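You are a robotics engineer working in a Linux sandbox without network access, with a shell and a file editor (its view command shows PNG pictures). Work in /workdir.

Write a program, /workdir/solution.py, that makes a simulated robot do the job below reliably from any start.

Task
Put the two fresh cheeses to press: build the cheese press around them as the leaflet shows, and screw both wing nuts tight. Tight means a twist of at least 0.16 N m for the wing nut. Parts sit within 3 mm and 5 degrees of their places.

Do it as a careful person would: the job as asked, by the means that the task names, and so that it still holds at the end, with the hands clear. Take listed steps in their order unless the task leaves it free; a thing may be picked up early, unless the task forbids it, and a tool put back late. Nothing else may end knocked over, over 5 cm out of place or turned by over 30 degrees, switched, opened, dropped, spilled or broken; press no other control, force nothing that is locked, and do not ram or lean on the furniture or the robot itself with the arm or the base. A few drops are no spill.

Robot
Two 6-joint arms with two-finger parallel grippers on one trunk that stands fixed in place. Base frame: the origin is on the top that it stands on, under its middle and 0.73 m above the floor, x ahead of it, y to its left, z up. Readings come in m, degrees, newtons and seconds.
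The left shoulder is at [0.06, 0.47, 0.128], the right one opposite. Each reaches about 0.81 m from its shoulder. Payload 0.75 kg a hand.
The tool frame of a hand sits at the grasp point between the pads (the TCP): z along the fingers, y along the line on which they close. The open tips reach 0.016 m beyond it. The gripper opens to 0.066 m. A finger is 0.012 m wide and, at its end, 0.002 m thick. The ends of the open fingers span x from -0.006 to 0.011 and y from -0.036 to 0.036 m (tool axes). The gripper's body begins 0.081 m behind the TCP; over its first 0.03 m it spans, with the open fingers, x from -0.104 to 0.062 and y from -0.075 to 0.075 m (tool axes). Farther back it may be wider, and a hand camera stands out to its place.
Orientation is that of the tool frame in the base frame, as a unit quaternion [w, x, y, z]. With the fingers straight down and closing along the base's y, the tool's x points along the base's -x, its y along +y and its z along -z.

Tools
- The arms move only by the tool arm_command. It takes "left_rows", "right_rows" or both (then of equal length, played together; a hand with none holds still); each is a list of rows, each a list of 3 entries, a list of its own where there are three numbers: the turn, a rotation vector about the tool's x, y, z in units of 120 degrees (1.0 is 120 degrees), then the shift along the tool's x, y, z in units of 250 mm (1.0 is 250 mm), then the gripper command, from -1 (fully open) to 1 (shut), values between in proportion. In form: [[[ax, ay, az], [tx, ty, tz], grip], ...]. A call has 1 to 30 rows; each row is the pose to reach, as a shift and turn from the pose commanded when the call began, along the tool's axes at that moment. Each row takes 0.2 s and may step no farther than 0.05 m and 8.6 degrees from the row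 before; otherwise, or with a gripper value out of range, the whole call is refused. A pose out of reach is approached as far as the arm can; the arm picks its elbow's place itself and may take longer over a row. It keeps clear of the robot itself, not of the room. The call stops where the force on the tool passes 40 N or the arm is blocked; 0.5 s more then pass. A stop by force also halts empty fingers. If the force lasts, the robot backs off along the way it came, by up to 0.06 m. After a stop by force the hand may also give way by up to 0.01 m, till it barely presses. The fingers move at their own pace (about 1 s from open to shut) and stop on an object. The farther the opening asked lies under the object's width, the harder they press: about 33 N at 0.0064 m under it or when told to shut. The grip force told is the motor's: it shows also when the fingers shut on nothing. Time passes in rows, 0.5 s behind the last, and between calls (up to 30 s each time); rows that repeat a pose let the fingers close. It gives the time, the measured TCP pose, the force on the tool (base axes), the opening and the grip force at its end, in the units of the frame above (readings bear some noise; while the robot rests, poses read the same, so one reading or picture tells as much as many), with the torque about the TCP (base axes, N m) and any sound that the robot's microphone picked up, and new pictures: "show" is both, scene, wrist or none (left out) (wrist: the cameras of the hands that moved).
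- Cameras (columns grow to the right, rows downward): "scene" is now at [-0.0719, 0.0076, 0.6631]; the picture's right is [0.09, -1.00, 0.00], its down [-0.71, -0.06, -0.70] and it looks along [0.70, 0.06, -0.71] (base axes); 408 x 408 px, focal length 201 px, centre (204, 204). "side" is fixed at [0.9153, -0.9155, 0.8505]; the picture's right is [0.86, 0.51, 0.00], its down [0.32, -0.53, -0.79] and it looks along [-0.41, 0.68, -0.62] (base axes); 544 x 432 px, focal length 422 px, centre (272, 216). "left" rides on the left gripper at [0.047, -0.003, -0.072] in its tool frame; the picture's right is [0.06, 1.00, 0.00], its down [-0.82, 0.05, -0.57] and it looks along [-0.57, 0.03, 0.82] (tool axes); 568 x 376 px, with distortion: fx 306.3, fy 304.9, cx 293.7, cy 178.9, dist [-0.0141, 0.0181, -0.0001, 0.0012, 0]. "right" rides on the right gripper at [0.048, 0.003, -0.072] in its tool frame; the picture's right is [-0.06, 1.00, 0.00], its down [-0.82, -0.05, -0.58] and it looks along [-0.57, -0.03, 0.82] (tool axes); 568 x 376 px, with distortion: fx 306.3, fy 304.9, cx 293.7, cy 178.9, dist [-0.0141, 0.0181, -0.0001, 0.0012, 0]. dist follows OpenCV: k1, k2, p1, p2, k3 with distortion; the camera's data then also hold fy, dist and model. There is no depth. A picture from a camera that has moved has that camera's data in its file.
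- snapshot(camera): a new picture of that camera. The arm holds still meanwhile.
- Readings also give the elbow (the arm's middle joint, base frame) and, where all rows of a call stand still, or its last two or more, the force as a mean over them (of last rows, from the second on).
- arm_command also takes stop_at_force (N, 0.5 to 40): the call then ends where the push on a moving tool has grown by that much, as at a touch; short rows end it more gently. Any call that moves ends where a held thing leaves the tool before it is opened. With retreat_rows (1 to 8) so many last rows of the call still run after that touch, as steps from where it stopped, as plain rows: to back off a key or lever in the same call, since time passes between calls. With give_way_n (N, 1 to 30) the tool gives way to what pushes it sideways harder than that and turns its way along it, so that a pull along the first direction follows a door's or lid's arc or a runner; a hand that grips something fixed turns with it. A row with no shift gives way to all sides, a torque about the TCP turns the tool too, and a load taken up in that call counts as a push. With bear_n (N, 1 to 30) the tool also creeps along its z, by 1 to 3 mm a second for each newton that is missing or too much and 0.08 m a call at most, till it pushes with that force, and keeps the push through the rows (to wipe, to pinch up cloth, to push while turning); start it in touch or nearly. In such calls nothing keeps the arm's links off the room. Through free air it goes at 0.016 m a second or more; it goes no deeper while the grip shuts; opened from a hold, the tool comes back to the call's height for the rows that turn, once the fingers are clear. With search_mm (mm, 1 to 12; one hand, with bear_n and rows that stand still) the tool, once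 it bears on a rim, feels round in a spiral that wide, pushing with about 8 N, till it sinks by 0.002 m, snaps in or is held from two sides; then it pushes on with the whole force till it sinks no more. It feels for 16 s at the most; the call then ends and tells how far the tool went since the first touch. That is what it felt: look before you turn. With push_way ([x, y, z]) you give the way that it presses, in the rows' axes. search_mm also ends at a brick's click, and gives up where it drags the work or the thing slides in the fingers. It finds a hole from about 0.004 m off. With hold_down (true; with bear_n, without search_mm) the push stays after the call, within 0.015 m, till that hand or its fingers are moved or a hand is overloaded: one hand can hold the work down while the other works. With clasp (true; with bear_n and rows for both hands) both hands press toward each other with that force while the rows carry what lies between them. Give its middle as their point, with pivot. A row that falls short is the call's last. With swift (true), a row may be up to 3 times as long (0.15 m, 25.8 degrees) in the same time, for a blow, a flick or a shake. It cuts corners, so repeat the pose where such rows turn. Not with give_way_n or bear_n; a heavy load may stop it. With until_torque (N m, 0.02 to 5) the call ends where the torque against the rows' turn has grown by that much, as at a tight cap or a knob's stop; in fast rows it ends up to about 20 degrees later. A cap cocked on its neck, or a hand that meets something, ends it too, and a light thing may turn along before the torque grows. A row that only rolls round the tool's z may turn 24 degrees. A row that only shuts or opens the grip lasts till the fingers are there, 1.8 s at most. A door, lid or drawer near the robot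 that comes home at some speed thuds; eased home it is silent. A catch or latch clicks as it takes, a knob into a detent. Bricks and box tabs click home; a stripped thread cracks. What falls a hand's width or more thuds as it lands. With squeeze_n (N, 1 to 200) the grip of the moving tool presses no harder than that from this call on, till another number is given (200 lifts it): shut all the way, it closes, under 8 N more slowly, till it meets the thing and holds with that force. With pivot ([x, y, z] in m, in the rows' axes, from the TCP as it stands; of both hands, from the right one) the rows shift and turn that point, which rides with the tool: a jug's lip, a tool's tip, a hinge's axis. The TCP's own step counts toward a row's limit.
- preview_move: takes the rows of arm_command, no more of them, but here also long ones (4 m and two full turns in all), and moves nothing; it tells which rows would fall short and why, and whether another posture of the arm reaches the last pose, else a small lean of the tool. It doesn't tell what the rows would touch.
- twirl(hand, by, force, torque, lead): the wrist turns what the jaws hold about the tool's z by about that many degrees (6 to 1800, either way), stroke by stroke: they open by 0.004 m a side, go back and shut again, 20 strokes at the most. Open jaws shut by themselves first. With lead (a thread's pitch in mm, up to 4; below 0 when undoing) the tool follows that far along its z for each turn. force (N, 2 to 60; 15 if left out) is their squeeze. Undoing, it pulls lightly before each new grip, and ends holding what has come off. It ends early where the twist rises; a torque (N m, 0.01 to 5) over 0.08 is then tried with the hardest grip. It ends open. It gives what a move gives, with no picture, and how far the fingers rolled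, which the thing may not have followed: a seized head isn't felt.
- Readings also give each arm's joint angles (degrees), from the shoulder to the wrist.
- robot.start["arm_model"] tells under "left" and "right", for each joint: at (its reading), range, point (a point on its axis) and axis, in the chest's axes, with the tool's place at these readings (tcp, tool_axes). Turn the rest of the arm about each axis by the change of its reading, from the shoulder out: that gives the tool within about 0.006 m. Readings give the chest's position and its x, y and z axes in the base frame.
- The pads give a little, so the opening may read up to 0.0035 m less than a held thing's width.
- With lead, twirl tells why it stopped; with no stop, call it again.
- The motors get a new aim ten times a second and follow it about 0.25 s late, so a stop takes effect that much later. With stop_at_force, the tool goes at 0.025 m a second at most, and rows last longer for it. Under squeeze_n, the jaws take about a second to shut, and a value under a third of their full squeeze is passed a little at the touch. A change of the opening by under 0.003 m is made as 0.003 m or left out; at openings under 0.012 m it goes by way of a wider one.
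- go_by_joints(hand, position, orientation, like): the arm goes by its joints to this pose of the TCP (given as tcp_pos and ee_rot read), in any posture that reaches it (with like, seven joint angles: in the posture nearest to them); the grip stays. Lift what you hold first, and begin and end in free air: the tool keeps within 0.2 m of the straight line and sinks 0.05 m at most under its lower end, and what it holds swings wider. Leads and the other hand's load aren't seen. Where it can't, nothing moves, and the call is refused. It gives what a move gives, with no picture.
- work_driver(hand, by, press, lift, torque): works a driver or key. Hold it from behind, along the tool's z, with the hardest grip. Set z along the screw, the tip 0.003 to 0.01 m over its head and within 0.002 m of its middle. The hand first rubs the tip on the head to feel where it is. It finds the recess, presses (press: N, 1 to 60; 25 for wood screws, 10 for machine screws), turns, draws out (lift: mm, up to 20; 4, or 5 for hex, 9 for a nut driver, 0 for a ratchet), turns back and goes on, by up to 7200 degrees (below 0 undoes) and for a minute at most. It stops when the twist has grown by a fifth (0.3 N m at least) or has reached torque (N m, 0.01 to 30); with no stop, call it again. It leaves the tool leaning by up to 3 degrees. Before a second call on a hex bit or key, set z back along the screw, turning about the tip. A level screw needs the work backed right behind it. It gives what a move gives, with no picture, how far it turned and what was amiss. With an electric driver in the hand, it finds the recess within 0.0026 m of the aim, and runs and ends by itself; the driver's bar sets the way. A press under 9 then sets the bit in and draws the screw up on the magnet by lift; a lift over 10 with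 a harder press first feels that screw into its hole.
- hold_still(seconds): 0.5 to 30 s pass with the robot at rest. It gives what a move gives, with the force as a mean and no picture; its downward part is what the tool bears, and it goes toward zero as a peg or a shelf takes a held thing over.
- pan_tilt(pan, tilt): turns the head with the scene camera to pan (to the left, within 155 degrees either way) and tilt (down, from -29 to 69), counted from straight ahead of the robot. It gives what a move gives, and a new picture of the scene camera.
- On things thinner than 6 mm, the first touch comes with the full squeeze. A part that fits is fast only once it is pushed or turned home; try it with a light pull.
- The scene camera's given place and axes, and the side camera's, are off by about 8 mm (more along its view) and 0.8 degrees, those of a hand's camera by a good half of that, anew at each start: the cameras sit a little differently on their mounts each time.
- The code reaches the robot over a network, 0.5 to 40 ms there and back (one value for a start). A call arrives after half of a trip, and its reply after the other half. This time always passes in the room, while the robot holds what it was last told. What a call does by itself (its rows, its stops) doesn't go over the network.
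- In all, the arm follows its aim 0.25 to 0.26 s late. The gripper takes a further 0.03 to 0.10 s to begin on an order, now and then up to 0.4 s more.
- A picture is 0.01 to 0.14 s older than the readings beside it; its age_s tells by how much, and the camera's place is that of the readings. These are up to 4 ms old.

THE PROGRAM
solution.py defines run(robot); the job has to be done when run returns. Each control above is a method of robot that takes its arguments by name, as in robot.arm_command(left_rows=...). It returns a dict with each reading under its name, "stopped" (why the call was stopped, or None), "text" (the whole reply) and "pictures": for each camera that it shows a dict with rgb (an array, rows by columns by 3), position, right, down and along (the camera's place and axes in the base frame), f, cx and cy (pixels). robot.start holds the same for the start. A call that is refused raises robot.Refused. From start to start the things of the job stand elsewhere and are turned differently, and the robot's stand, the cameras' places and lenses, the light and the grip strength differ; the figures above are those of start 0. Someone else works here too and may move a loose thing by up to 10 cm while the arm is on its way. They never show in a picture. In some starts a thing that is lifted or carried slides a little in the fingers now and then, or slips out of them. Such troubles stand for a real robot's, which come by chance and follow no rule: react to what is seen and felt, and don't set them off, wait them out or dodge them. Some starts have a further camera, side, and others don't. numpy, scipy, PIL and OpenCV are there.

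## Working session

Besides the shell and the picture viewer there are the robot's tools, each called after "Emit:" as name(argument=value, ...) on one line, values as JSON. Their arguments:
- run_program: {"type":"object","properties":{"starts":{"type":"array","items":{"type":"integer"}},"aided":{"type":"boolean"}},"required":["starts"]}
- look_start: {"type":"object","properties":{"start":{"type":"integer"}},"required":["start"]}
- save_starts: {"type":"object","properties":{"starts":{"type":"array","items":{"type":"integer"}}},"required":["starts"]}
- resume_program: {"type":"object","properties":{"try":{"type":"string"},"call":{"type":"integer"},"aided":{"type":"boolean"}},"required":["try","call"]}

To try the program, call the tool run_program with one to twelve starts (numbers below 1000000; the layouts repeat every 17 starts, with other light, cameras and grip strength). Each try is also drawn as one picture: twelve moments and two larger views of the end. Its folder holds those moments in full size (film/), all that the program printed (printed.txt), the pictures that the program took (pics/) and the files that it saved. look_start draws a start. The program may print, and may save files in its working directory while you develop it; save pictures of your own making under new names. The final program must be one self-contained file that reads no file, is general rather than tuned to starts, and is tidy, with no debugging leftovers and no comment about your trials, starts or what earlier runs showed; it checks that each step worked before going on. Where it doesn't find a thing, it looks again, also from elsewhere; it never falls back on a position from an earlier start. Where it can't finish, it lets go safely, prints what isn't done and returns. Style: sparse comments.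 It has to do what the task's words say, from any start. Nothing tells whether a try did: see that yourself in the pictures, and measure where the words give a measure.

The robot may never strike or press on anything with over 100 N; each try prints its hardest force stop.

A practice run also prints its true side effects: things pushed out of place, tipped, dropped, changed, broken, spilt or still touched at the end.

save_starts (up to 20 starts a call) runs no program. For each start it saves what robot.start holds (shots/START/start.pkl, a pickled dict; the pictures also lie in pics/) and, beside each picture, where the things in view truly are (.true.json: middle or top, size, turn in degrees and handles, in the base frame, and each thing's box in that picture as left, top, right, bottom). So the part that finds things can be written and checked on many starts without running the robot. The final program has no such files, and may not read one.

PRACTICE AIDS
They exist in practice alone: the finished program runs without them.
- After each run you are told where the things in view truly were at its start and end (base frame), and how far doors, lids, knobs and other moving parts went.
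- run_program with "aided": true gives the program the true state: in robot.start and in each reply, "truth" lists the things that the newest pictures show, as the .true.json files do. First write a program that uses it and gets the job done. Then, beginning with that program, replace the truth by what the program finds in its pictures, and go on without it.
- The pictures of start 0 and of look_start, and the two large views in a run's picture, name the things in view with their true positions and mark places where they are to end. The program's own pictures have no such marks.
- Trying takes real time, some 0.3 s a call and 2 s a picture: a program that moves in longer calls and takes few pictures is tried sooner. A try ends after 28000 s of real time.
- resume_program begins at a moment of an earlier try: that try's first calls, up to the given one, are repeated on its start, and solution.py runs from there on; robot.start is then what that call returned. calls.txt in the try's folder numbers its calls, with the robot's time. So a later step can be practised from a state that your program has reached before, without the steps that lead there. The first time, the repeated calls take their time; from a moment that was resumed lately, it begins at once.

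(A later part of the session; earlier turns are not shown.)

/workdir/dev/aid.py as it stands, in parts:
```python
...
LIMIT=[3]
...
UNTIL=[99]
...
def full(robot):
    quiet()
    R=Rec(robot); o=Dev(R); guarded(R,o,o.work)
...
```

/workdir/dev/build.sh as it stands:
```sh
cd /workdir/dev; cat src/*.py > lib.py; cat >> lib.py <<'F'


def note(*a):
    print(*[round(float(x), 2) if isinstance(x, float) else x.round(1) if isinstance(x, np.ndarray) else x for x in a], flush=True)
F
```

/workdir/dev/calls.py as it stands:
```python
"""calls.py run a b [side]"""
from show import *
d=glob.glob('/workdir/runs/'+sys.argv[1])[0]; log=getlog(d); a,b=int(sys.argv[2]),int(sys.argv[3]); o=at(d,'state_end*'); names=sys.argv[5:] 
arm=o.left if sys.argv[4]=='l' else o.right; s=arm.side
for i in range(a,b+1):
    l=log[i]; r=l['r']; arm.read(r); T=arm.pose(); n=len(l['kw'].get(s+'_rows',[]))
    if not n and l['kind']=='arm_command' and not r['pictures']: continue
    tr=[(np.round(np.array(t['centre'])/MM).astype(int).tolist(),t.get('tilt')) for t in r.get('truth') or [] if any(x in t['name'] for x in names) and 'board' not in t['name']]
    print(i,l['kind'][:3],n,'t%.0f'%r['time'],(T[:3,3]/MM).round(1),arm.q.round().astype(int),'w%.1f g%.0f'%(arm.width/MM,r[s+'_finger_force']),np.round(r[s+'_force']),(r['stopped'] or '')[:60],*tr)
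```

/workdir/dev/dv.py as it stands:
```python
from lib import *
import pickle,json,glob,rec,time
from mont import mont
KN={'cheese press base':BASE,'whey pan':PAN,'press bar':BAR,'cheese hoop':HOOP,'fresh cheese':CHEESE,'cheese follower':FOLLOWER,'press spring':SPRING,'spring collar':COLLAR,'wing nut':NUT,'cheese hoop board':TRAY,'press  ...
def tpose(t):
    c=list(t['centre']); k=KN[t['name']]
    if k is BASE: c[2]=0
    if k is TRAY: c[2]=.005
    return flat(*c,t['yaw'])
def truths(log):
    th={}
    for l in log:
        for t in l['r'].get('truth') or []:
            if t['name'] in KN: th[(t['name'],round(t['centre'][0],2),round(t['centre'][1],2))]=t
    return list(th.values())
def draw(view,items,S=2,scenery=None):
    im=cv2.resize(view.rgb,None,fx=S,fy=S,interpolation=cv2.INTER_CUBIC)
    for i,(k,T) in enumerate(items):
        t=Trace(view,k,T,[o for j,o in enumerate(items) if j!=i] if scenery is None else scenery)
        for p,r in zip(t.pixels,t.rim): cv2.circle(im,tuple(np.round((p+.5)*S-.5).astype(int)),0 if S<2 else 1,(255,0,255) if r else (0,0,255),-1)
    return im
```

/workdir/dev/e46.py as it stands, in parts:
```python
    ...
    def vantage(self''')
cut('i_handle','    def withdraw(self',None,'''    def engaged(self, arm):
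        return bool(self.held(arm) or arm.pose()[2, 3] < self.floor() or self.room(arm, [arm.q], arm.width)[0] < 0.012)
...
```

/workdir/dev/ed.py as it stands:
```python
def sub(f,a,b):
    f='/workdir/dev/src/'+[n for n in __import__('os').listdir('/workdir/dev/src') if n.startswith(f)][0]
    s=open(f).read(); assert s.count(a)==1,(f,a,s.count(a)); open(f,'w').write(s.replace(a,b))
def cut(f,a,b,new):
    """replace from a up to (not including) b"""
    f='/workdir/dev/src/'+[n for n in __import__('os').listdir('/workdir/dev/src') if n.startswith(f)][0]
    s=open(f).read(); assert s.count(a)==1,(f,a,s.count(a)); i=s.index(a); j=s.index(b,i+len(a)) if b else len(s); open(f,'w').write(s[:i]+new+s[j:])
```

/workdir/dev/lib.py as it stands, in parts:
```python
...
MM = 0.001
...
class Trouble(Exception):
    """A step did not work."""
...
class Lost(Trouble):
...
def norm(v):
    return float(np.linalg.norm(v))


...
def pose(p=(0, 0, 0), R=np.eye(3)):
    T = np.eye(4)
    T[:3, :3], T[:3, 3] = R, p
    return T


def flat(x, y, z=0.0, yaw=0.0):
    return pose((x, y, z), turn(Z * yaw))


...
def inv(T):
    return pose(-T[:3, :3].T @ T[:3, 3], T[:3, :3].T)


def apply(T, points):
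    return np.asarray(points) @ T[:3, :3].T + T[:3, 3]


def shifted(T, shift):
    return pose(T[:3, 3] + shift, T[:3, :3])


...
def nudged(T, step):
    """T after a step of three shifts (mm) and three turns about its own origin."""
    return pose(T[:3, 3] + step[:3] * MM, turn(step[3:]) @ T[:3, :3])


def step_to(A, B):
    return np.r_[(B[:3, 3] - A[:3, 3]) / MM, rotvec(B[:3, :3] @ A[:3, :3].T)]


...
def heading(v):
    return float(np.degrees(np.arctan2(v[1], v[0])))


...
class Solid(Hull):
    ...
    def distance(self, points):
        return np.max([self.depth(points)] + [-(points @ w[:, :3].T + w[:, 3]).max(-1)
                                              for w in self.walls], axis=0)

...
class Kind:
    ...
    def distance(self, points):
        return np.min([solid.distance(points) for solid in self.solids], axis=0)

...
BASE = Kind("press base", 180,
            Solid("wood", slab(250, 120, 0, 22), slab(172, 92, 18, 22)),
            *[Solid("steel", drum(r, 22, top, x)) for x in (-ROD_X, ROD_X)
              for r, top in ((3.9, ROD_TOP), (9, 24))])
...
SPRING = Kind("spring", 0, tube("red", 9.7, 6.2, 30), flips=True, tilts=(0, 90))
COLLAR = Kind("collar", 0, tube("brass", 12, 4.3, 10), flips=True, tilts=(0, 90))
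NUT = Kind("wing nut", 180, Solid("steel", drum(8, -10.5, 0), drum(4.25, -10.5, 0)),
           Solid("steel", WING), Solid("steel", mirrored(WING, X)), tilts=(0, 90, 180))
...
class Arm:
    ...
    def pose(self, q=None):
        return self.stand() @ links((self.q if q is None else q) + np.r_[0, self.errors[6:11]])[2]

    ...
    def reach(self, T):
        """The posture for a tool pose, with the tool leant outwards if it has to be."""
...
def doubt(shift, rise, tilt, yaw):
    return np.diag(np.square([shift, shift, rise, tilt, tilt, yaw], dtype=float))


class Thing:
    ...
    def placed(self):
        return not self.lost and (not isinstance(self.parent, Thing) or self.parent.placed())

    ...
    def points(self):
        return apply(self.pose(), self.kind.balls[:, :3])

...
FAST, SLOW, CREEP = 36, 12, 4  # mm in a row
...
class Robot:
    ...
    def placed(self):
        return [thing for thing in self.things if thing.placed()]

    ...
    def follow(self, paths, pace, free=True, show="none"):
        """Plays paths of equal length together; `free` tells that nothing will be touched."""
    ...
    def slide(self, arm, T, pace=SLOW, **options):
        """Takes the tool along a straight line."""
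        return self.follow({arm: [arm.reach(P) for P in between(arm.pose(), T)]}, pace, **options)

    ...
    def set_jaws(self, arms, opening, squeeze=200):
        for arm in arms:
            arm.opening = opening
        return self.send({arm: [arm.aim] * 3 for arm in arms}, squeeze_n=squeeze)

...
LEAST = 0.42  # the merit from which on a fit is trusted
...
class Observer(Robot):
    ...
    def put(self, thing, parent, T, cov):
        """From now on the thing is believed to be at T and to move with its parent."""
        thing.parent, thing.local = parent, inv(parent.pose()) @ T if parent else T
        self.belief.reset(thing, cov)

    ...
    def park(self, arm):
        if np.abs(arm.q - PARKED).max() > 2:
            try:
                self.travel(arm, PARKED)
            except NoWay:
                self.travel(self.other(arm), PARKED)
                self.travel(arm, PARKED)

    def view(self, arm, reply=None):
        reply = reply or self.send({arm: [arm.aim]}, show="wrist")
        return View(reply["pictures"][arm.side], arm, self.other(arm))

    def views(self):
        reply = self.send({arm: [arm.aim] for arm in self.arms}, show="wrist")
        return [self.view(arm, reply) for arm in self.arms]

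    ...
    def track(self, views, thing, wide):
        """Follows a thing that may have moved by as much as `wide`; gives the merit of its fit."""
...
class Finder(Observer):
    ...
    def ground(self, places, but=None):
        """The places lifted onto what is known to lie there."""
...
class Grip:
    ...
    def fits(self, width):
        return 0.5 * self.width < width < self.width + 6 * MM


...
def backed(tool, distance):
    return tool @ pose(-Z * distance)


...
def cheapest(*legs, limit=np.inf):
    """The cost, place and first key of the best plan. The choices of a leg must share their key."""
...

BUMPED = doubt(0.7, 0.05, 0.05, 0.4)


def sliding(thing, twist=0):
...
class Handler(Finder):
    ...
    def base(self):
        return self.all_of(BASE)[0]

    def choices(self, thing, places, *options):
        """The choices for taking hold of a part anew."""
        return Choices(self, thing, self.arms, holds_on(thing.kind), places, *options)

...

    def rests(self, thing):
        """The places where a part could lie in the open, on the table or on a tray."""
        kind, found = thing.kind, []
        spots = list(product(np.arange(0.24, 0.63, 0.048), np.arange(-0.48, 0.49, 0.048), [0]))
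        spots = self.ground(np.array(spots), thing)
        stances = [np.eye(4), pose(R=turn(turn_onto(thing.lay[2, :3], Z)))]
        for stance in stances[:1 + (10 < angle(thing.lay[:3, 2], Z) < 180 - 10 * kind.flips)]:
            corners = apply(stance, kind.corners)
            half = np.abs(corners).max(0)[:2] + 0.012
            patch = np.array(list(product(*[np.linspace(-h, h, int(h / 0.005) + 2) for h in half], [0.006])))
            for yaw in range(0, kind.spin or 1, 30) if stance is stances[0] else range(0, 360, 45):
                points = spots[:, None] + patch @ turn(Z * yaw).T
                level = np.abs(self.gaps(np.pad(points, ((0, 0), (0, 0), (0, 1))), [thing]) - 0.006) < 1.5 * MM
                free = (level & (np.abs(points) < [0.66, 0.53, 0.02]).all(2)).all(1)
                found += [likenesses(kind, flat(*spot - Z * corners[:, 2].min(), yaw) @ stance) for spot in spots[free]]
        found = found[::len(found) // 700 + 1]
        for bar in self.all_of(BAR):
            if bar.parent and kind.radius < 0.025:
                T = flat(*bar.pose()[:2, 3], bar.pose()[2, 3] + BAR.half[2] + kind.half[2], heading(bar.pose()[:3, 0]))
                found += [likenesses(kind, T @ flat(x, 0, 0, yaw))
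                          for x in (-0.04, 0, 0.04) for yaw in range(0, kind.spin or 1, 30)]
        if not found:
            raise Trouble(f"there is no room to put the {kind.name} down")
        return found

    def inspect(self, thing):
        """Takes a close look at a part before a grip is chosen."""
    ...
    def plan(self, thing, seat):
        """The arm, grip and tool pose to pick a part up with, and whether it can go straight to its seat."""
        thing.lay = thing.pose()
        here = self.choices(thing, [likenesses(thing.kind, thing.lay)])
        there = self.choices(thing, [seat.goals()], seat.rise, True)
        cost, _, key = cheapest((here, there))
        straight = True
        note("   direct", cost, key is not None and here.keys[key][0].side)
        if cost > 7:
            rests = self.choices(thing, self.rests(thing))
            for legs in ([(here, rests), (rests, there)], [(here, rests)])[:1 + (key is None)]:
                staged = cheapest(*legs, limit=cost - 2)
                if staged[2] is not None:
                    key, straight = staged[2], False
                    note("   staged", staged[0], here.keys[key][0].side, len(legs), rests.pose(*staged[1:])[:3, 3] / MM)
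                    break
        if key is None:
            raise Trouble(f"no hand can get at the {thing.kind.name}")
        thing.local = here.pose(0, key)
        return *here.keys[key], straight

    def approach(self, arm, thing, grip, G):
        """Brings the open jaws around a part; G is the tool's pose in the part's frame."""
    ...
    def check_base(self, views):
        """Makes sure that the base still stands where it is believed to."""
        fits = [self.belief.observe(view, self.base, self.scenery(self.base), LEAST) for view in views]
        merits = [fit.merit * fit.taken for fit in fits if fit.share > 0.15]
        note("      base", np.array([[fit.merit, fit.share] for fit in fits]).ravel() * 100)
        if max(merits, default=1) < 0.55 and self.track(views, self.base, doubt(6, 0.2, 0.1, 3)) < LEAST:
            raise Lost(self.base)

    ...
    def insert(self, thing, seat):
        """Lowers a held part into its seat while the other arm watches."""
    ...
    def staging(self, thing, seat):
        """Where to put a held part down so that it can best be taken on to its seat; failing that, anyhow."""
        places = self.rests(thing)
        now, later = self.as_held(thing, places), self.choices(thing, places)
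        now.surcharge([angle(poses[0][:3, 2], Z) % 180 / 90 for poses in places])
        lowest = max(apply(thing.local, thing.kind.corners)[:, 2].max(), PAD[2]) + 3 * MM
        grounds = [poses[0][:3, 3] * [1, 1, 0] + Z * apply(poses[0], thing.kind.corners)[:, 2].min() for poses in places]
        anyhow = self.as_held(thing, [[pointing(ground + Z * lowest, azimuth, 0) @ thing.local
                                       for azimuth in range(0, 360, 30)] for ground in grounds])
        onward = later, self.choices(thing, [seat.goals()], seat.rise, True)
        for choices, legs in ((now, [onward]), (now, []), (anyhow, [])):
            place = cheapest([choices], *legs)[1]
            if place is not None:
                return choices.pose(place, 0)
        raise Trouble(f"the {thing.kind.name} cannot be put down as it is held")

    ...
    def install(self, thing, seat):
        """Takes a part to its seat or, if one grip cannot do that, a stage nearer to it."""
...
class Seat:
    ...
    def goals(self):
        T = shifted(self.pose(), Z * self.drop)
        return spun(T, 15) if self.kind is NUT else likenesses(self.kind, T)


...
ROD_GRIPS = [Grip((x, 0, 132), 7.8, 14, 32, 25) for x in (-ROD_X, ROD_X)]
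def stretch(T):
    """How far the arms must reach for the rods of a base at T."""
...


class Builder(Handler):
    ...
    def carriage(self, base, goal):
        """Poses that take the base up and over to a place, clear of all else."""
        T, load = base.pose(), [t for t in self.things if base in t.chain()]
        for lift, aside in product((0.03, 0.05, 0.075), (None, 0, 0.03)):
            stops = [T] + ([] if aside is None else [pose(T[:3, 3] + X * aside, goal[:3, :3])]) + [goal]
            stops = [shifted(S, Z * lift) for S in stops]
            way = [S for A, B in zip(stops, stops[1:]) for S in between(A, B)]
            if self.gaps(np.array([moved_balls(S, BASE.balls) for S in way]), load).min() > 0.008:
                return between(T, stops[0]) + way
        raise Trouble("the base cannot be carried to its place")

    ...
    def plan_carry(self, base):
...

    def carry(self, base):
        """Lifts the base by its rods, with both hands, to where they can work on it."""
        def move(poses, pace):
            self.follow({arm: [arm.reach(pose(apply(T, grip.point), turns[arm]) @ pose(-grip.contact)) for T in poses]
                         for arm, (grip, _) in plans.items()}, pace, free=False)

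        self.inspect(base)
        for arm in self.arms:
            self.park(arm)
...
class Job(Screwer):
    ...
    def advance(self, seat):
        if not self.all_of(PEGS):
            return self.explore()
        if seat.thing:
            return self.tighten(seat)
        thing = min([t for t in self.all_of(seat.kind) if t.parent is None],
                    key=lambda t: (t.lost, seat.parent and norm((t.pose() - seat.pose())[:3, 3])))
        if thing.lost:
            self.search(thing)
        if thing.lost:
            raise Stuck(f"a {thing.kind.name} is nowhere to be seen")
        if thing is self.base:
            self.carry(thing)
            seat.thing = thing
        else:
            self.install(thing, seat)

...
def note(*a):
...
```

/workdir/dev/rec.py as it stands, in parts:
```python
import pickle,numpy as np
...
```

View /workdir/dev/m.png

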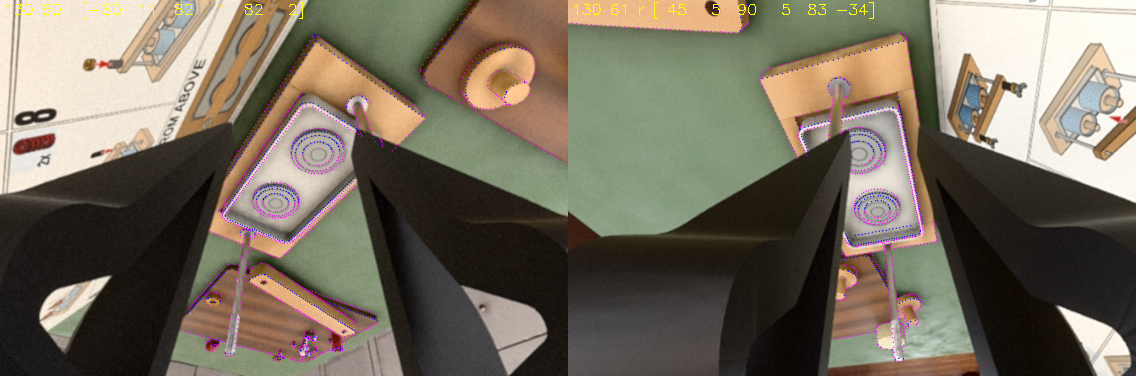

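```bash
cd /workdir/dev; export OMP_NUM_THREADS=1 OPENBLAS_NUM_THREADS=1; python - <<'F'
from ed import *
sub('i_handle','''    def rests(self, thing):
        """The places where a part could lie in the open, on the table or on a tray."""
        kind, found = thing.kind, []
        spots = list(product(np.arange(0.24, 0.63, 0.048), np.arange(-0.48, 0.49, 0.048), [0]))
        spots = self.ground(np.array(spots), thing)
''','''    def onward(self, thing, seat):
        """The choices for putting a part into a seat; none if it only has to make way for the base."""
        return [] if seat.kind is BASE else [self.choices(thing, [seat.goals()], seat.rise, True)]

    def rests(self, thing, seat):
        """The places where a part could lie in the open, on the table or on a tray."""
        kind, found = thing.kind, []
        spots = np.array(list(product(np.arange(0.24, 0.63, 0.048), np.arange(-0.48, 0.49, 0.048), [0])))
        spots = self.ground(spots[np.abs(spots[:, 1]) >= BUILDING_SITE * (seat.kind is BASE)], thing)
''')
sub('i_handle','''BUMPED = doubt(0.7, 0.05, 0.05, 0.4)
''','''BUMPED = doubt(0.7, 0.05, 0.05, 0.4)
BUILDING_SITE = 0.28  # how far to either side the press may come to stand
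''')
sub('i_handle','''        there = self.choices(thing, [seat.goals()], seat.rise, True)
        cost, _, key = cheapest((here, there))
''','''        there = self.onward(thing, seat)
        cost, _, key = cheapest([here, *there]) if there else (np.inf, None, None)
''')
sub('i_handle','''            rests = self.choices(thing, self.rests(thing))
            for legs in ([(here, rests), (rests, there)], [(here, rests)])[:1 + (key is None)]:''','''            rests = self.choices(thing, self.rests(thing, seat))
            for legs in ([(here, rests), (rests, *there)], [(here, rests)])[:1 + (key is None)]:''')
sub('i_handle','places = self.rests(thing)','places = self.rests(thing, seat)')
sub('i_handle','onward = later, self.choices(thing, [seat.goals()], seat.rise, True)','onward = later, *self.onward(thing, seat)')
cut('j_','''    def carry(self, base):''',None,'''    def carry(self, base, goal, way, holds):
        """Lifts the base by its rods, with both hands, and puts it down at its goal."""
        def move(poses, pace):
            self.follow({arm: [arm.reach(pose(apply(T, grip.point), turns[arm]) @ pose(-grip.contact)) for T in poses]
                         for arm, (grip, _) in holds.items()}, pace, free=False)

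        for arm, (grip, G) in holds.items():
            self.approach(arm, base, grip, G)
        turns = {arm: (base.pose() @ G)[:3, :3] for arm, (_, G) in holds.items()}
        self.set_jaws(self.arms, 0, ROD_GRIPS[0].squeeze)
        note("   widths", [arm.width for arm in self.arms])
        if not all(arm.grip.fits(arm.width) for arm in self.arms):
            raise Lost(base)
        try:
            move(way[1:-1], SLOW)
            aim, slipped = self.lead(base, goal), False
            move([shifted(aim, Z * 0.025)], CREEP)
        except Trouble:
            aim, slipped = self.hanging() @ pose(-Z * self.hanging()[2, 3]), True
        move([shifted(aim, Z * 0.01), shifted(aim, -Z * 0.002)], CREEP)
        self.put(base, None, aim if slipped else goal, doubt(4, 0.2, 0.1, 2))
        self.set_jaws(self.arms, ROD_GRIPS[0].opening)
        if slipped:
            raise Lost(base)
        self.check_base([self.view(arm, self.slide(arm, backed(arm.pose(), 0.07), show="wrist")) for arm in self.arms])
        note("   base", step_to(goal, base.pose()))

    def hanging(self):
        """The pose of the base as told by the hands that hold its rods."""
        a, b = [apply(arm.pose(), arm.grip.contact) for arm in sorted(self.arms, key=lambda a: a.grip.point[0])]
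        return flat(*(a + b) / 2 - Z * ROD_GRIPS[0].point[2], heading(b - a))

    def lead(self, base, goal):
        """Where to aim the hanging base so that it comes down at its goal."""
        self.put(base, None, self.hanging(), doubt(4, 4, 3, 3))
        merit = self.track(self.views(), base, doubt(4, 4, 3, 3))
        note("   hanging", merit, step_to(goal, self.hanging()), step_to(goal, base.pose()))
        if merit < LEAST:
            return goal
        return nudged(goal, (step_to(base.pose(), goal) * [1, 1, 0, 0, 0, 1]).clip(-8, 8) * 0.8)

    def place_base(self, base, seat):
        """Brings the base to where both hands can work on it, after the small parts that lie too near there."""
        self.inspect(base)
        for arm in self.arms:
            self.park(arm)
        goal, way, holds = self.plan_carry(base)
        note("   goal", goal[:3, 3] / MM, heading(goal[:3, 0]))
        for thing in self.placed():
            if thing.kind in (SPRING, COLLAR, NUT) and BASE.distance(apply(inv(goal), thing.points())).min() < 0.03:
                return self.install(thing, seat)
        self.carry(base, goal, way, holds)
        if stretch(base.pose()) > 0.551 or norm((base.pose() - goal)[:3, 3]) > 0.012:
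            raise Trouble("the base has not reached its place")
        seat.thing = base
''')
sub('l_','''            self.carry(thing)
            seat.thing = thing
''','''            self.place_base(thing, seat)
''')
sub('j_','product((0.03, 0.05, 0.075), (None, 0, 0.03))','product((0.035, 0.05, 0.075), (None, 0, 0.03))')
F
bash build.sh; grep -n "rests(" *.py | grep -v "^lib\|final" | head; python lg.py 040 | cut -c1-300; grep -h "base" ../runs/04*/notes.txt | grep -i recover | sort | uniq -c
```

```text
e43.py:5:        places = self.rests(thing)
t53.py:11:    R=o.rests(t); rests=o.choices(t,R); print(len(R),time.time()-t0)
t55.py:10:t0=time.time(); R=o.rests(t); rests=o.choices(t,R); here=o.choices(t,[likenesses(t.kind,t.pose())])
t64.py:6:        t.lay=t.pose(); R=o.rests(t); up=[r for r in R if r[0][2,2]>.99]; print(len(R),len(up))
```

```bash
cd /workdir/dev; cat > ../solution.py <<'F'
import sys; sys.path.insert(0,'/workdir/dev')
from aid import *
def run(robot):
    LIMIT[0]=4; UNTIL[0]=1
    full(robot)
F
```

```text
(no output)
```

Emit:
run_program(starts=[128,135,102,108,114,129], aided=true)

```text
start 128: the program ran to its end; ended at 267 s after 74 calls; force stops 0; side effects: none; picture: runs/046_start128/film.png
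truly, at the start (base frame, m): cheese press base middle [0.467, 0.076, 0.08], turned 79.0 degrees; whey pan middle [0.434, -0.349, 0.019], turned -90.0 degrees; press bar middle [0.53, -0.174, 0.019], turned -177.0 degrees; cheese hoop middle [0.54, 0.493, 0.03], turned -67.0 degrees; fresh cheese middle [0.499, 0.276, 0.025], turned -114.0 degrees; cheese follower middle [0.418, 0.346, 0.028], turned 31.0 degrees; press spring middle [0.64, -0.38, 0.015], turned -15.0 degrees; spring collar middle [0.655, -0.289, 0.015], turned 93.0 degrees; cheese hoop middle [0.654, 0.431, 0.034], turned 52.0 degrees; fresh cheese middle [0.669, 0.328, 0.025], turned 79.0 degrees; cheese follower middle [0.423, 0.453, 0.028], turned 136.0 degrees; press spring middle [0.596, -0.306, 0.025], turned -166.0 degrees; spring collar middle [0.517, -0.371, 0.015], turned -91.0 degrees; wing nut middle [0.613, -0.221, 0.018], turned 8.0 degrees; wing nut middle [0.459, -0.123, 0.008], turned -120.0 degrees; leaflet middle [0.243, -0.079, 0.133], turned 93.0 degrees
truly, at the end (base frame, m): cheese press base middle [0.417, 0.011, 0.08], turned 95.0 degrees; whey pan middle [0.434, -0.349, 0.019], turned -90.0 degrees; press bar middle [0.53, -0.175, 0.019], turned -177.0 degrees; cheese hoop middle [0.54, 0.493, 0.03], turned -67.0 degrees; fresh cheese middle [0.499, 0.276, 0.025], turned -114.0 degrees; cheese follower middle [0.418, 0.346, 0.028], turned 31.0 degrees; press spring middle [0.64, -0.38, 0.015], turned -15.0 degrees; spring collar middle [0.655, -0.289, 0.015], turned 93.0 degrees; cheese hoop middle [0.654, 0.431, 0.034], turned 52.0 degrees; fresh cheese middle [0.669, 0.328, 0.025], turned 79.0 degrees; cheese follower middle [0.423, 0.453, 0.028], turned 136.0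 degrees; press spring middle [0.596, -0.306, 0.025], turned -166.0 degrees; spring collar middle [0.517, -0.371, 0.015], turned -91.0 degrees; wing nut middle [0.611, -0.222, 0.018], turned 8.0 degrees; wing nut middle [0.284, -0.478, 0.008], turned 162.0 degrees; cheese hoop board middle [0.524, 0.354, 0.005], turned 90.0 degrees

start 135: the program ran to its end; ended at 164 s after 46 calls; force stops 0; side effects: none; picture: runs/046_start135/film.png
truly, at the start (base frame, m): cheese press base middle [0.484, 0.079, 0.08], turned 5.0 degrees; whey pan middle [0.462, -0.39, 0.017], turned 108.0 degrees; press bar middle [0.525, -0.17, 0.019], turned -180.0 degrees; cheese hoop middle [0.62, 0.487, 0.03], turned -73.0 degrees; fresh cheese middle [0.501, 0.253, 0.025], turned -131.0 degrees; cheese follower middle [0.419, 0.329, 0.028], turned -154.0 degrees; press spring middle [0.599, -0.401, 0.01], turned -2.0 degrees; spring collar middle [0.645, -0.29, 0.015], turned 90.0 degrees; cheese hoop middle [0.59, 0.389, 0.034], turned -178.0 degrees; fresh cheese middle [0.502, 0.444, 0.025], turned 86.0 degrees; cheese follower middle [0.4, 0.455, 0.028], turned 98.0 degrees; press spring middle [0.582, -0.298, 0.025], turned -113.0 degrees; spring collar middle [0.655, -0.357, 0.015], turned -124.0 degrees; wing nut middle [0.667, -0.249, 0.017], turned 171.0 degrees; wing nut middle [0.533, -0.216, 0.018], turned 173.0 degrees; leaflet middle [0.198, -0.06, 0.133], turned 79.0 degrees
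truly, at the end (base frame, m): cheese press base middle [0.405, 0.03, 0.08], turned 81.0 degrees; whey pan middle [0.462, -0.39, 0.017], turned 108.0 degrees; press bar middle [0.525, -0.17, 0.019], turned -180.0 degrees; cheese hoop middle [0.62, 0.487, 0.03], turned -73.0 degrees; fresh cheese middle [0.501, 0.253, 0.025], turned -131.0 degrees; cheese follower middle [0.419, 0.329, 0.028], turned -154.0 degrees; press spring middle [0.599, -0.401, 0.01], turned -2.0 degrees; spring collar middle [0.645, -0.29, 0.015], turned 90.0 degrees; cheese hoop middle [0.59, 0.389, 0.034], turned -178.0 degrees; fresh cheese middle [0.502, 0.444, 0.025], turned 86.0 degrees; cheese follower middle [0.4, 0.455, 0.028], turned 98.0 degrees; press spring middle [0.582, -0.298, 0.025], turned -113.0 degrees; spring collar middle [0.655, -0.357, 0.015], turned -124.0 degrees; wing nut middle [0.667, -0.249, 0.017], turned 171.0 degrees; wing nut middle [0.533, -0.216, 0.018], turned 173.0 degrees; cheese hoop board middle [0.515, 0.349, 0.005], turned 87.0 degrees

start 102: the program ran to its end; ended at 167 s after 45 calls; force stops 0; side effects: none; picture: runs/046_start102/film.png
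truly, at the start (base frame, m): cheese press base middle [0.473, 0.076, 0.08], turned 9.0 degrees; whey pan middle [0.465, -0.286, 0.019], turned 179.0 degrees; press bar middle [0.438, -0.101, 0.016], turned 163.0 degrees; cheese hoop middle [0.674, 0.23, 0.03], turned 153.0 degrees; fresh cheese middle [0.555, 0.247, 0.025], turned -55.0 degrees; cheese follower middle [0.453, 0.292, 0.028], turned 30.0 degrees; press spring middle [0.599, -0.348, 0.025], turned -118.0 degrees; spring collar middle [0.506, -0.368, 0.012], turned 7.0 degrees; cheese hoop middle [0.69, 0.403, 0.03], turned 1.0 degrees; fresh cheese middle [0.495, 0.443, 0.025], turned -135.0 degrees; cheese follower middle [0.385, 0.393, 0.028], turned -63.0 degrees; press spring middle [0.646, -0.379, 0.015], turned -113.0 degrees; spring collar middle [0.588, -0.284, 0.015], turned 89.0 degrees; wing nut middle [0.634, -0.264, 0.018], turned -90.0 degrees; wing nut middle [0.506, -0.205, 0.018], turned -13.0 degrees; leaflet middle [0.18, 0.088, 0.133], turned 91.0 degrees
truly, at the end (base frame, m): cheese press base middle [0.378, 0.081, 0.08], turned 77.0 degrees; whey pan middle [0.465, -0.286, 0.019], turned 179.0 degrees; press bar middle [0.438, -0.101, 0.016], turned 163.0 degrees; cheese hoop middle [0.674, 0.23, 0.03], turned 153.0 degrees; fresh cheese middle [0.555, 0.247, 0.025], turned -55.0 degrees; cheese follower middle [0.453, 0.292, 0.028], turned 30.0 degrees; press spring middle [0.599, -0.348, 0.025], turned -118.0 degrees; spring collar middle [0.506, -0.368, 0.012], turned 7.0 degrees; cheese hoop middle [0.69, 0.403, 0.03], turned 1.0 degrees; fresh cheese middle [0.495, 0.443, 0.025], turned -135.0 degrees; cheese follower middle [0.385, 0.393, 0.028], turned -63.0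 degrees; press spring middle [0.646, -0.379, 0.015], turned -113.0 degrees; spring collar middle [0.588, -0.284, 0.015], turned 89.0 degrees; wing nut middle [0.634, -0.266, 0.018], turned -90.0 degrees; wing nut middle [0.504, -0.204, 0.018], turned -13.0 degrees; cheese hoop board middle [0.516, 0.342, 0.005], turned 88.0 degrees

start 108: the program ran to its end; ended at 236 s after 69 calls; force stops 0; side effects: none; picture: runs/046_start108/film.png
truly, at the start (base frame, m): cheese press base middle [0.451, 0.06, 0.08], turned 99.0 degrees; whey pan middle [0.45, -0.35, 0.019], turned 54.0 degrees; press bar middle [0.525, -0.17, 0.019], turned -180.0 degrees; cheese hoop middle [0.681, 0.281, 0.034], turned -40.0 degrees; fresh cheese middle [0.517, 0.265, 0.025], turned -107.0 degrees; cheese follower middle [0.419, 0.286, 0.028], turned -156.0 degrees; press spring middle [0.584, -0.383, 0.015], turned -51.0 degrees; spring collar middle [0.667, -0.305, 0.015], turned 170.0 degrees; cheese hoop middle [0.515, 0.468, 0.034], turned 132.0 degrees; fresh cheese middle [0.462, 0.382, 0.025], turned -86.0 degrees; cheese follower middle [0.372, 0.407, 0.025], turned -104.0 degrees; press spring middle [0.657, -0.348, 0.025], turned -36.0 degrees; spring collar middle [0.569, -0.279, 0.015], turned -21.0 degrees; wing nut middle [0.645, -0.238, 0.021], turned 90.0 degrees; wing nut middle [0.473, -0.112, 0.008], turned -144.0 degrees; leaflet middle [0.203, -0.022, 0.133], turned 91.0 degrees
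truly, at the end (base frame, m): cheese press base middle [0.388, 0.023, 0.08], turned 90.0 degrees; whey pan middle [0.45, -0.35, 0.019], turned 54.0 degrees; press bar middle [0.525, -0.17, 0.019], turned -180.0 degrees; cheese hoop middle [0.681, 0.281, 0.034], turned -40.0 degrees; fresh cheese middle [0.517, 0.265, 0.025], turned -107.0 degrees; cheese follower middle [0.419, 0.286, 0.028], turned -156.0 degrees; press spring middle [0.584, -0.383, 0.015], turned -51.0 degrees; spring collar middle [0.667, -0.305, 0.015], turned 170.0 degrees; cheese hoop middle [0.515, 0.468, 0.034], turned 132.0 degrees; fresh cheese middle [0.462, 0.382, 0.025], turned -86.0 degrees; cheese follower middle [0.372, 0.407, 0.025], turned -104.0 degrees; press spring middle [0.657, -0.348, 0.025], turned -36.0 degrees; spring collar middle [0.569, -0.279, 0.015], turned -21.0 degrees; wing nut middle [0.645, -0.238, 0.021], turned 90.0 degrees; wing nut middle [0.5, -0.085, 0.008], turned -150.0 degrees; cheese hoop board middle [0.535, 0.355, 0.005], turned 90.0 degrees

start 114: the program ran to its end; ended at 219 s after 63 calls; force stops 0; side effects: none; picture: runs/046_start114/film.png
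truly, at the start (base frame, m): cheese press base middle [0.434, 0.032, 0.08], turned -149.0 degrees; whey pan middle [0.352, -0.407, 0.019], turned -91.0 degrees; press bar middle [0.444, -0.233, 0.019], turned 1.0 degrees; cheese hoop middle [0.573, 0.25, 0.034], turned 90.0 degrees; fresh cheese middle [0.468, 0.212, 0.025], turned -51.0 degrees; cheese follower middle [0.371, 0.22, 0.028], turned -13.0 degrees; press spring middle [0.537, -0.41, 0.025], turned -94.0 degrees; spring collar middle [0.595, -0.339, 0.015], turned 96.0 degrees; cheese hoop middle [0.609, 0.346, 0.034], turned -136.0 degrees; fresh cheese middle [0.304, 0.381, 0.02], turned -8.0 degrees; cheese follower middle [0.411, 0.379, 0.028], turned 175.0 degrees; press spring middle [0.473, -0.428, 0.025], turned 99.0 degrees; spring collar middle [0.589, -0.404, 0.015], turned -175.0 degrees; wing nut middle [0.604, -0.24, 0.018], turned 15.0 degrees; wing nut middle [0.434, -0.131, 0.008], turned -123.0 degrees; leaflet middle [0.16, -0.051, 0.133], turned 89.0 degrees
truly, at the end (base frame, m): cheese press base middle [0.358, -0.012, 0.08], turned -89.0 degrees; whey pan middle [0.352, -0.407, 0.019], turned -91.0 degrees; press bar middle [0.444, -0.233, 0.019], turned 1.0 degrees; cheese hoop middle [0.573, 0.25, 0.034], turned 90.0 degrees; fresh cheese middle [0.468, 0.212, 0.025], turned -51.0 degrees; cheese follower middle [0.371, 0.22, 0.028], turned -13.0 degrees; press spring middle [0.537, -0.41, 0.025], turned -94.0 degrees; spring collar middle [0.595, -0.339, 0.015], turned 96.0 degrees; cheese hoop middle [0.609, 0.346, 0.034], turned -136.0 degrees; fresh cheese middle [0.304, 0.381, 0.02], turned -8.0 degrees; cheese follower middle [0.411, 0.379, 0.028], turned 175.0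 degrees; press spring middle [0.473, -0.428, 0.025], turned 99.0 degrees; spring collar middle [0.589, -0.404, 0.015], turned -175.0 degrees; wing nut middle [0.604, -0.24, 0.018], turned 15.0 degrees; wing nut middle [0.241, -0.337, 0.008], turned 1.0 degrees; press bar board middle [0.472, -0.312, 0.009], turned 96.0 degrees

start 129: the program ran to its end; ended at 163 s after 44 calls; force stops 0; side effects: none; picture: runs/046_start129/film.png
truly, at the start (base frame, m): cheese press base middle [0.49, -0.049, 0.08], turned -24.0 degrees; whey pan middle [0.381, -0.398, 0.019], turned 95.0 degrees; press bar middle [0.509, -0.275, 0.019], turned -177.0 degrees; cheese hoop middle [0.616, 0.388, 0.03], turned -2.0 degrees; fresh cheese middle [0.428, 0.114, 0.021], turned -122.0 degrees; cheese follower middle [0.51, 0.23, 0.028], turned 150.0 degrees; press spring middle [0.657, -0.459, 0.025], turned 91.0 degrees; spring collar middle [0.614, -0.477, 0.011], turned -126.0 degrees; cheese hoop middle [0.663, 0.21, 0.034], turned -55.0 degrees; fresh cheese middle [0.357, 0.329, 0.02], turned -99.0 degrees; cheese follower middle [0.483, 0.364, 0.028], turned 19.0 degrees; press spring middle [0.548, -0.47, 0.025], turned 86.0 degrees; spring collar middle [0.583, -0.417, 0.015], turned -67.0 degrees; wing nut middle [0.632, -0.337, 0.021], turned 93.0 degrees; wing nut middle [0.58, -0.339, 0.021], turned 93.0 degrees; leaflet middle [0.193, -0.141, 0.133], turned 94.0 degrees
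truly, at the end (base frame, m): cheese press base middle [0.373, -0.058, 0.08], turned -91.0 degrees; whey pan middle [0.381, -0.398, 0.019], turned 95.0 degrees; press bar middle [0.509, -0.275, 0.019], turned -177.0 degrees; cheese hoop middle [0.616, 0.388, 0.03], turned -2.0 degrees; fresh cheese middle [0.428, 0.114, 0.021], turned -122.0 degrees; cheese follower middle [0.51, 0.23, 0.028], turned 150.0 degrees; press spring middle [0.657, -0.459, 0.025], turned 91.0 degrees; spring collar middle [0.614, -0.477, 0.011], turned -126.0 degrees; cheese hoop middle [0.663, 0.21, 0.034], turned -55.0 degrees; fresh cheese middle [0.357, 0.329, 0.02], turned -99.0 degrees; cheese follower middle [0.483, 0.364, 0.028], turned 19.0 degrees; press spring middle [0.548, -0.47, 0.025], turned 86.0 degrees; spring collar middle [0.583, -0.417, 0.015], turned -67.0 degrees; wing nut middle [0.632, -0.337, 0.021], turned 93.0 degrees; wing nut middle [0.58, -0.339, 0.021], turned 93.0 degrees; press bar board middle [0.513, -0.355, 0.009], turned 93.0 degrees
```

```bash
cd /workdir/dev; for d in ../runs/046*; do echo $d; grep -v "rod\|approach\|candidate\|widths" $d/notes.txt | sed -n '3,$p' | cut -c1-170; done
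```

```text
../runs/046_start102
== 0 press base call 20
   inspect 0.65 1 [ 0.  -0.  -0.1 -0.  -0.   0. ]
   goal [380.  80.   0.] 75.0
   hanging 0.66 [-2.6  0.7 27.7  0.   0.  -1.1] [-1.  -1.5 22.3 -1.3 -1.9 -2.6]
      base [83.9 42.9 79.4 55. ]
   base [-0.6  0.1  0.1 -0.1 -0.1  2.2]
   took 81s cpu 9s
== 1 whey pan call 41
Stopped: dev stop. Not done: place a whey pan, place a hoop, place a hoop, place a cheese, place a cheese, place a follower, place a follower, place a bar, place a spring
../runs/046_start108
== 0 press base call 20
   inspect 0.67 1 [-0. -0.  0. -0.  0.  0.]
   goal [390.  40.   0.] 90.0
   inspect 0.45 1 [ 0.   0.  -0.  -0.5  0.2  0.1]
   direct inf False
   staged 3.84 right 2 [ 288.  -480.     8.1]
   width 0.0
ev/lib.py", line 1631, in pick call 35
   RECOVER a wing nut is not where it should be
   verify 0.85 0.78 [500.7 -87.8   8.3]
== 0 press base call 45
   inspect 0.68 1 [-0. -0.  0. -0.  0.  0.]
   goal [390.  20.   0.] 90.0
   hanging 0.81 [-2.  -1.4 28.6  0.   0.   0.4] [ 0.  -0.3 28.1  0.5 -1.   0.3]
      base [82.8 50.7 77.4 47.3]
   base [ 0.4  1.4  0.1 -0.1 -0.  -0.5]
   took 59s cpu 6s
== 1 whey pan call 65
Stopped: dev stop. Not done: place a whey pan, place a hoop, place a hoop, place a cheese, place a cheese, place a follower, place a follower, place a bar, place a spring
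../runs/046_start114
== 0 press base call 20
   inspect 0.66 1 [-0.1  0.  -0.   0.  -0.   0. ]
   goal [350.  -0.   0.] 85.0
   inspect 0.56 1 [-0.  -0.1 -0.1 -0.  -0.1 -0.3]
   direct inf False
   staged 1.2 right 2 [ 240. -336.    8.]
   width 39.8
   hold 0.64 1
   picked [-0.1  0.2  1.3 -0.1  0.4  1.3]
   hold 0.72 1
      shifted wing nut [66.  66.2 77.7] [ 2.4 -0.9  0.5 -0.  13.9  1.5]
   set down 0.64 [ 240. -336.    8.] [ 1.7 -0.6  0.   0.2 14.1  1.6]
   took 79s cpu 8s
== 0 press base call 37
   inspect 0.66 1 [-0. -0.  0. -0. -0.  0.]
   goal [360. -10.   0.] 90.0
   hanging 0.86 [-0.9  1.7 28.3  0.   0.  -0.6] [ 1.2  1.2 27.2 -0.3 -0.4 -0.6]
      base [80.9 42.3 84.5 53.9]
   base [ 0.4 -1.4  0.3 -0.  -0.1  1.2]
   took 58s cpu 5s
== 1 whey pan call 59
Stopped: dev stop. Not done: place a whey pan, place a hoop, place a hoop, place a cheese, place a cheese, place a follower, place a follower, place a bar, place a spring
../runs/046_start128
== 0 press base call 20
   inspect 0.84 1 [-0.  0.  0. -0. -0.  0.]
   goal [410.  30.   0.] 95.0
   inspect 0.41 1 [ 0.1 -0.  -0.   0.  -0.   0. ]
lib.py", line 1585, in inspect call 23
   RECOVER a wing nut is not where it should be
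   verify 0.9 0.74 [ 461.2 -122.1    8.8]
== 0 press base call 33
   inspect 0.83 1 [-0.  0.  0.  0.  0.  0.]
   goal [410.  30.   0.] 95.0
   inspect 0.43 1 [ 0.1 -0.1 -0.2 -0.7  0.4 -0. ]
   direct inf False
   staged 5.62 right 2 [ 288.  -480.     8.9]
      shifted wing nut [66.  66.4 76.7] [-0.1 -0.1 -0.2  1.4 -3.6  2.1]
   width 10.6
   hold 0.66 1
   picked [ 2.4 -0.1 -0.8  0.5  2.7  0. ]
   hold 0.55 1
   set down 0.54 [ 288.  -480.     8.9] [-0.8  0.5  0.4 -6.1 -2.   1.2]
   took 67s cpu 10s
== 0 press base call 50
   inspect 0.85 1 [-0.  0.  0.  0.  0.  0.]
   goal [420.  10.   0.] 95.0
   hanging 0.86 [-1.7  0.6 27.2  0.   0.  -0.8] [-1.9  1.8 25.8  0.6 -0.5 -0.7]
      base [82.5 60.8 77.2 50.9]
   base [-1.   0.8  0.1 -0.  -0.   0. ]
   took 58s cpu 7s
== 1 whey pan call 70
Stopped: dev stop. Not done: place a whey pan, place a hoop, place a hoop, place a cheese, place a cheese, place a follower, place a follower, place a bar, place a spring
../runs/046_start129
== 0 press base call 20
   inspect 0.70 1 [-0. -0.  0.  0. -0.  0.]
   goal [380. -60.   0.] 90.0
   hanging 0.8 [-3.6  0.3 28.5  0.   0.   0.4] [-4.1 -2.7 28.3 -0.6 -1.2 -1.3]
      base [80.9 45.2 81.3 33.3]
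   base [-3.2  1.7  0.1 -0.  -0.1 -1. ]
   took 74s cpu 5s
== 1 whey pan call 40
Stopped: dev stop. Not done: place a whey pan, place a hoop, place a hoop, place a cheese, place a cheese, place a follower, place a follower, place a bar, place a spring
../runs/046_start135
== 0 press base call 20
   inspect 0.75 1 [ 0.  -0.  -0.1 -0.  -0.   0. ]
   goal [410.  30.   0.] 80.0
   hanging 0.82 [-1.4  0.4 27.   0.   0.  -0.6] [-1.   1.2 25.7  0.5  0.3 -1.1]
      base [87.7 39.4 80.2 47.7]
   base [-0.1 -0.3  0.1 -0.1 -0.   0.2]
   took 75s cpu 5s
== 1 whey pan call 42
Stopped: dev stop. Not done: place a whey pan, place a hoop, place a hoop, place a cheese, place a cheese, place a follower, place a follower, place a bar, place a spring
```

```bash
cd /workdir/dev; export OMP_NUM_THREADS=1 OPENBLAS_NUM_THREADS=1; python calls.py 046*108 24 37 r nut | cut -c1-220; grep -A8 "staged" ../runs/046_start108/notes.txt; python show.py "046*108:trouble_35:24-35"
```

```text
24 arm 3 t117 [ 424.1 -153.6   78.4] [40 25 84  3 66 -1] w46.9 g0 [-0.  0. -0.]  ([645, -238, 21], 0) ([473, -112, 8], 90)
25 arm 20 t122 [ 473.1 -114.8   91.2] [40 42 52  3 86 94] w46.9 g0 [ 0. -1. -0.]  ([645, -238, 21], 0) ([473, -112, 8], 90)
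26 arm 8 t124 [ 471.6 -113.9   53.1] [40 43 58  3 79 94] w46.9 g0 [-0. -1. -0.]  ([645, -238, 21], 0) ([473, -112, 8], 90)
27 arm 7 t127 [ 473.2 -111.1   30.3] [40 44 60  4 74 93] w46.5 g0 [-2. -1.  5.]  ([645, -238, 21], 0) ([495, -89, 8], 90)
28 arm 5 t128 [ 473.5 -111.1   30.3] [40 44 60  4 74 93] w46.9 g0 [-2. -1.  3.]  ([645, -238, 21], 0) ([495, -89, 8], 90)
29 arm 5 t130 [ 472.1 -111.4   30.2] [40 44 60  4 75 93] w46.9 g0 [-4. -3.  3.]  ([645, -238, 21], 0) ([494, -89, 8], 90)
30 arm 5 t131 [ 473.1 -110.9   28.7] [40 44 60  4 74 93] w46.5 g0 [-2.  0.  6.]  ([645, -238, 21], 0) ([496, -88, 8], 90)
31 arm 5 t133 [ 472.8 -111.2   27.9] [40 44 60  4 74 93] w46.5 g0 [-3. -2.  5.]  ([645, -238, 21], 0) ([497, -87, 8], 90)
32 arm 5 t134 [ 472.9 -111.2   27.7] [40 44 60  4 74 93] w46.5 g0 [-0. -0.  7.]  ([645, -238, 21], 0) ([497, -87, 8], 90)
33 arm 5 t136 [ 473.3 -111.    27.7] [40 44 60  4 74 93] w46.5 g0 [-2.  0.  5.]  ([645, -238, 21], 0) ([497, -87, 8], 90)
34 arm 5 t137 [ 471.8 -112.9   23.3] [40 44 61  4 74 93] w46.9 g0 [-2. -2.  2.]  ([645, -238, 21], 0) ([498, -87, 8], 88)
35 arm 3 t140 [ 472.7 -112.8   23.3] [40 44 60  4 74 93] w0.0 g0 [-0.  0.  0.]  ([645, -238, 21], 0) ([498, -87, 8], 90)
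36 go_ 0 t140 [ 472.7 -112.8   23.2] [40 44 60  4 74 93] w0.0 g0 [-0. -0.  0.]  ([645, -238, 21], 0) ([498, -87, 8], 90)
   staged 3.84 right 2 [ 288.  -480.     8.1]
   approach 0.66 [-0.   0.1 -0.   0.4  0.3 -0. ]
   approach 0.56 [-0.1  0.2 -0.2  1.1  0.9  0. ]
   width 0.0
ev/lib.py", line 1631, in pick call 35
   RECOVER a wing nut is not where it should be
   candidate wing nut [500.7 -87.8   8.2] 88.11 0.58 0.58 0.72
   verify 0.85 0.78 [500.7 -87.8   8.3]
== 0 press base call 45
```

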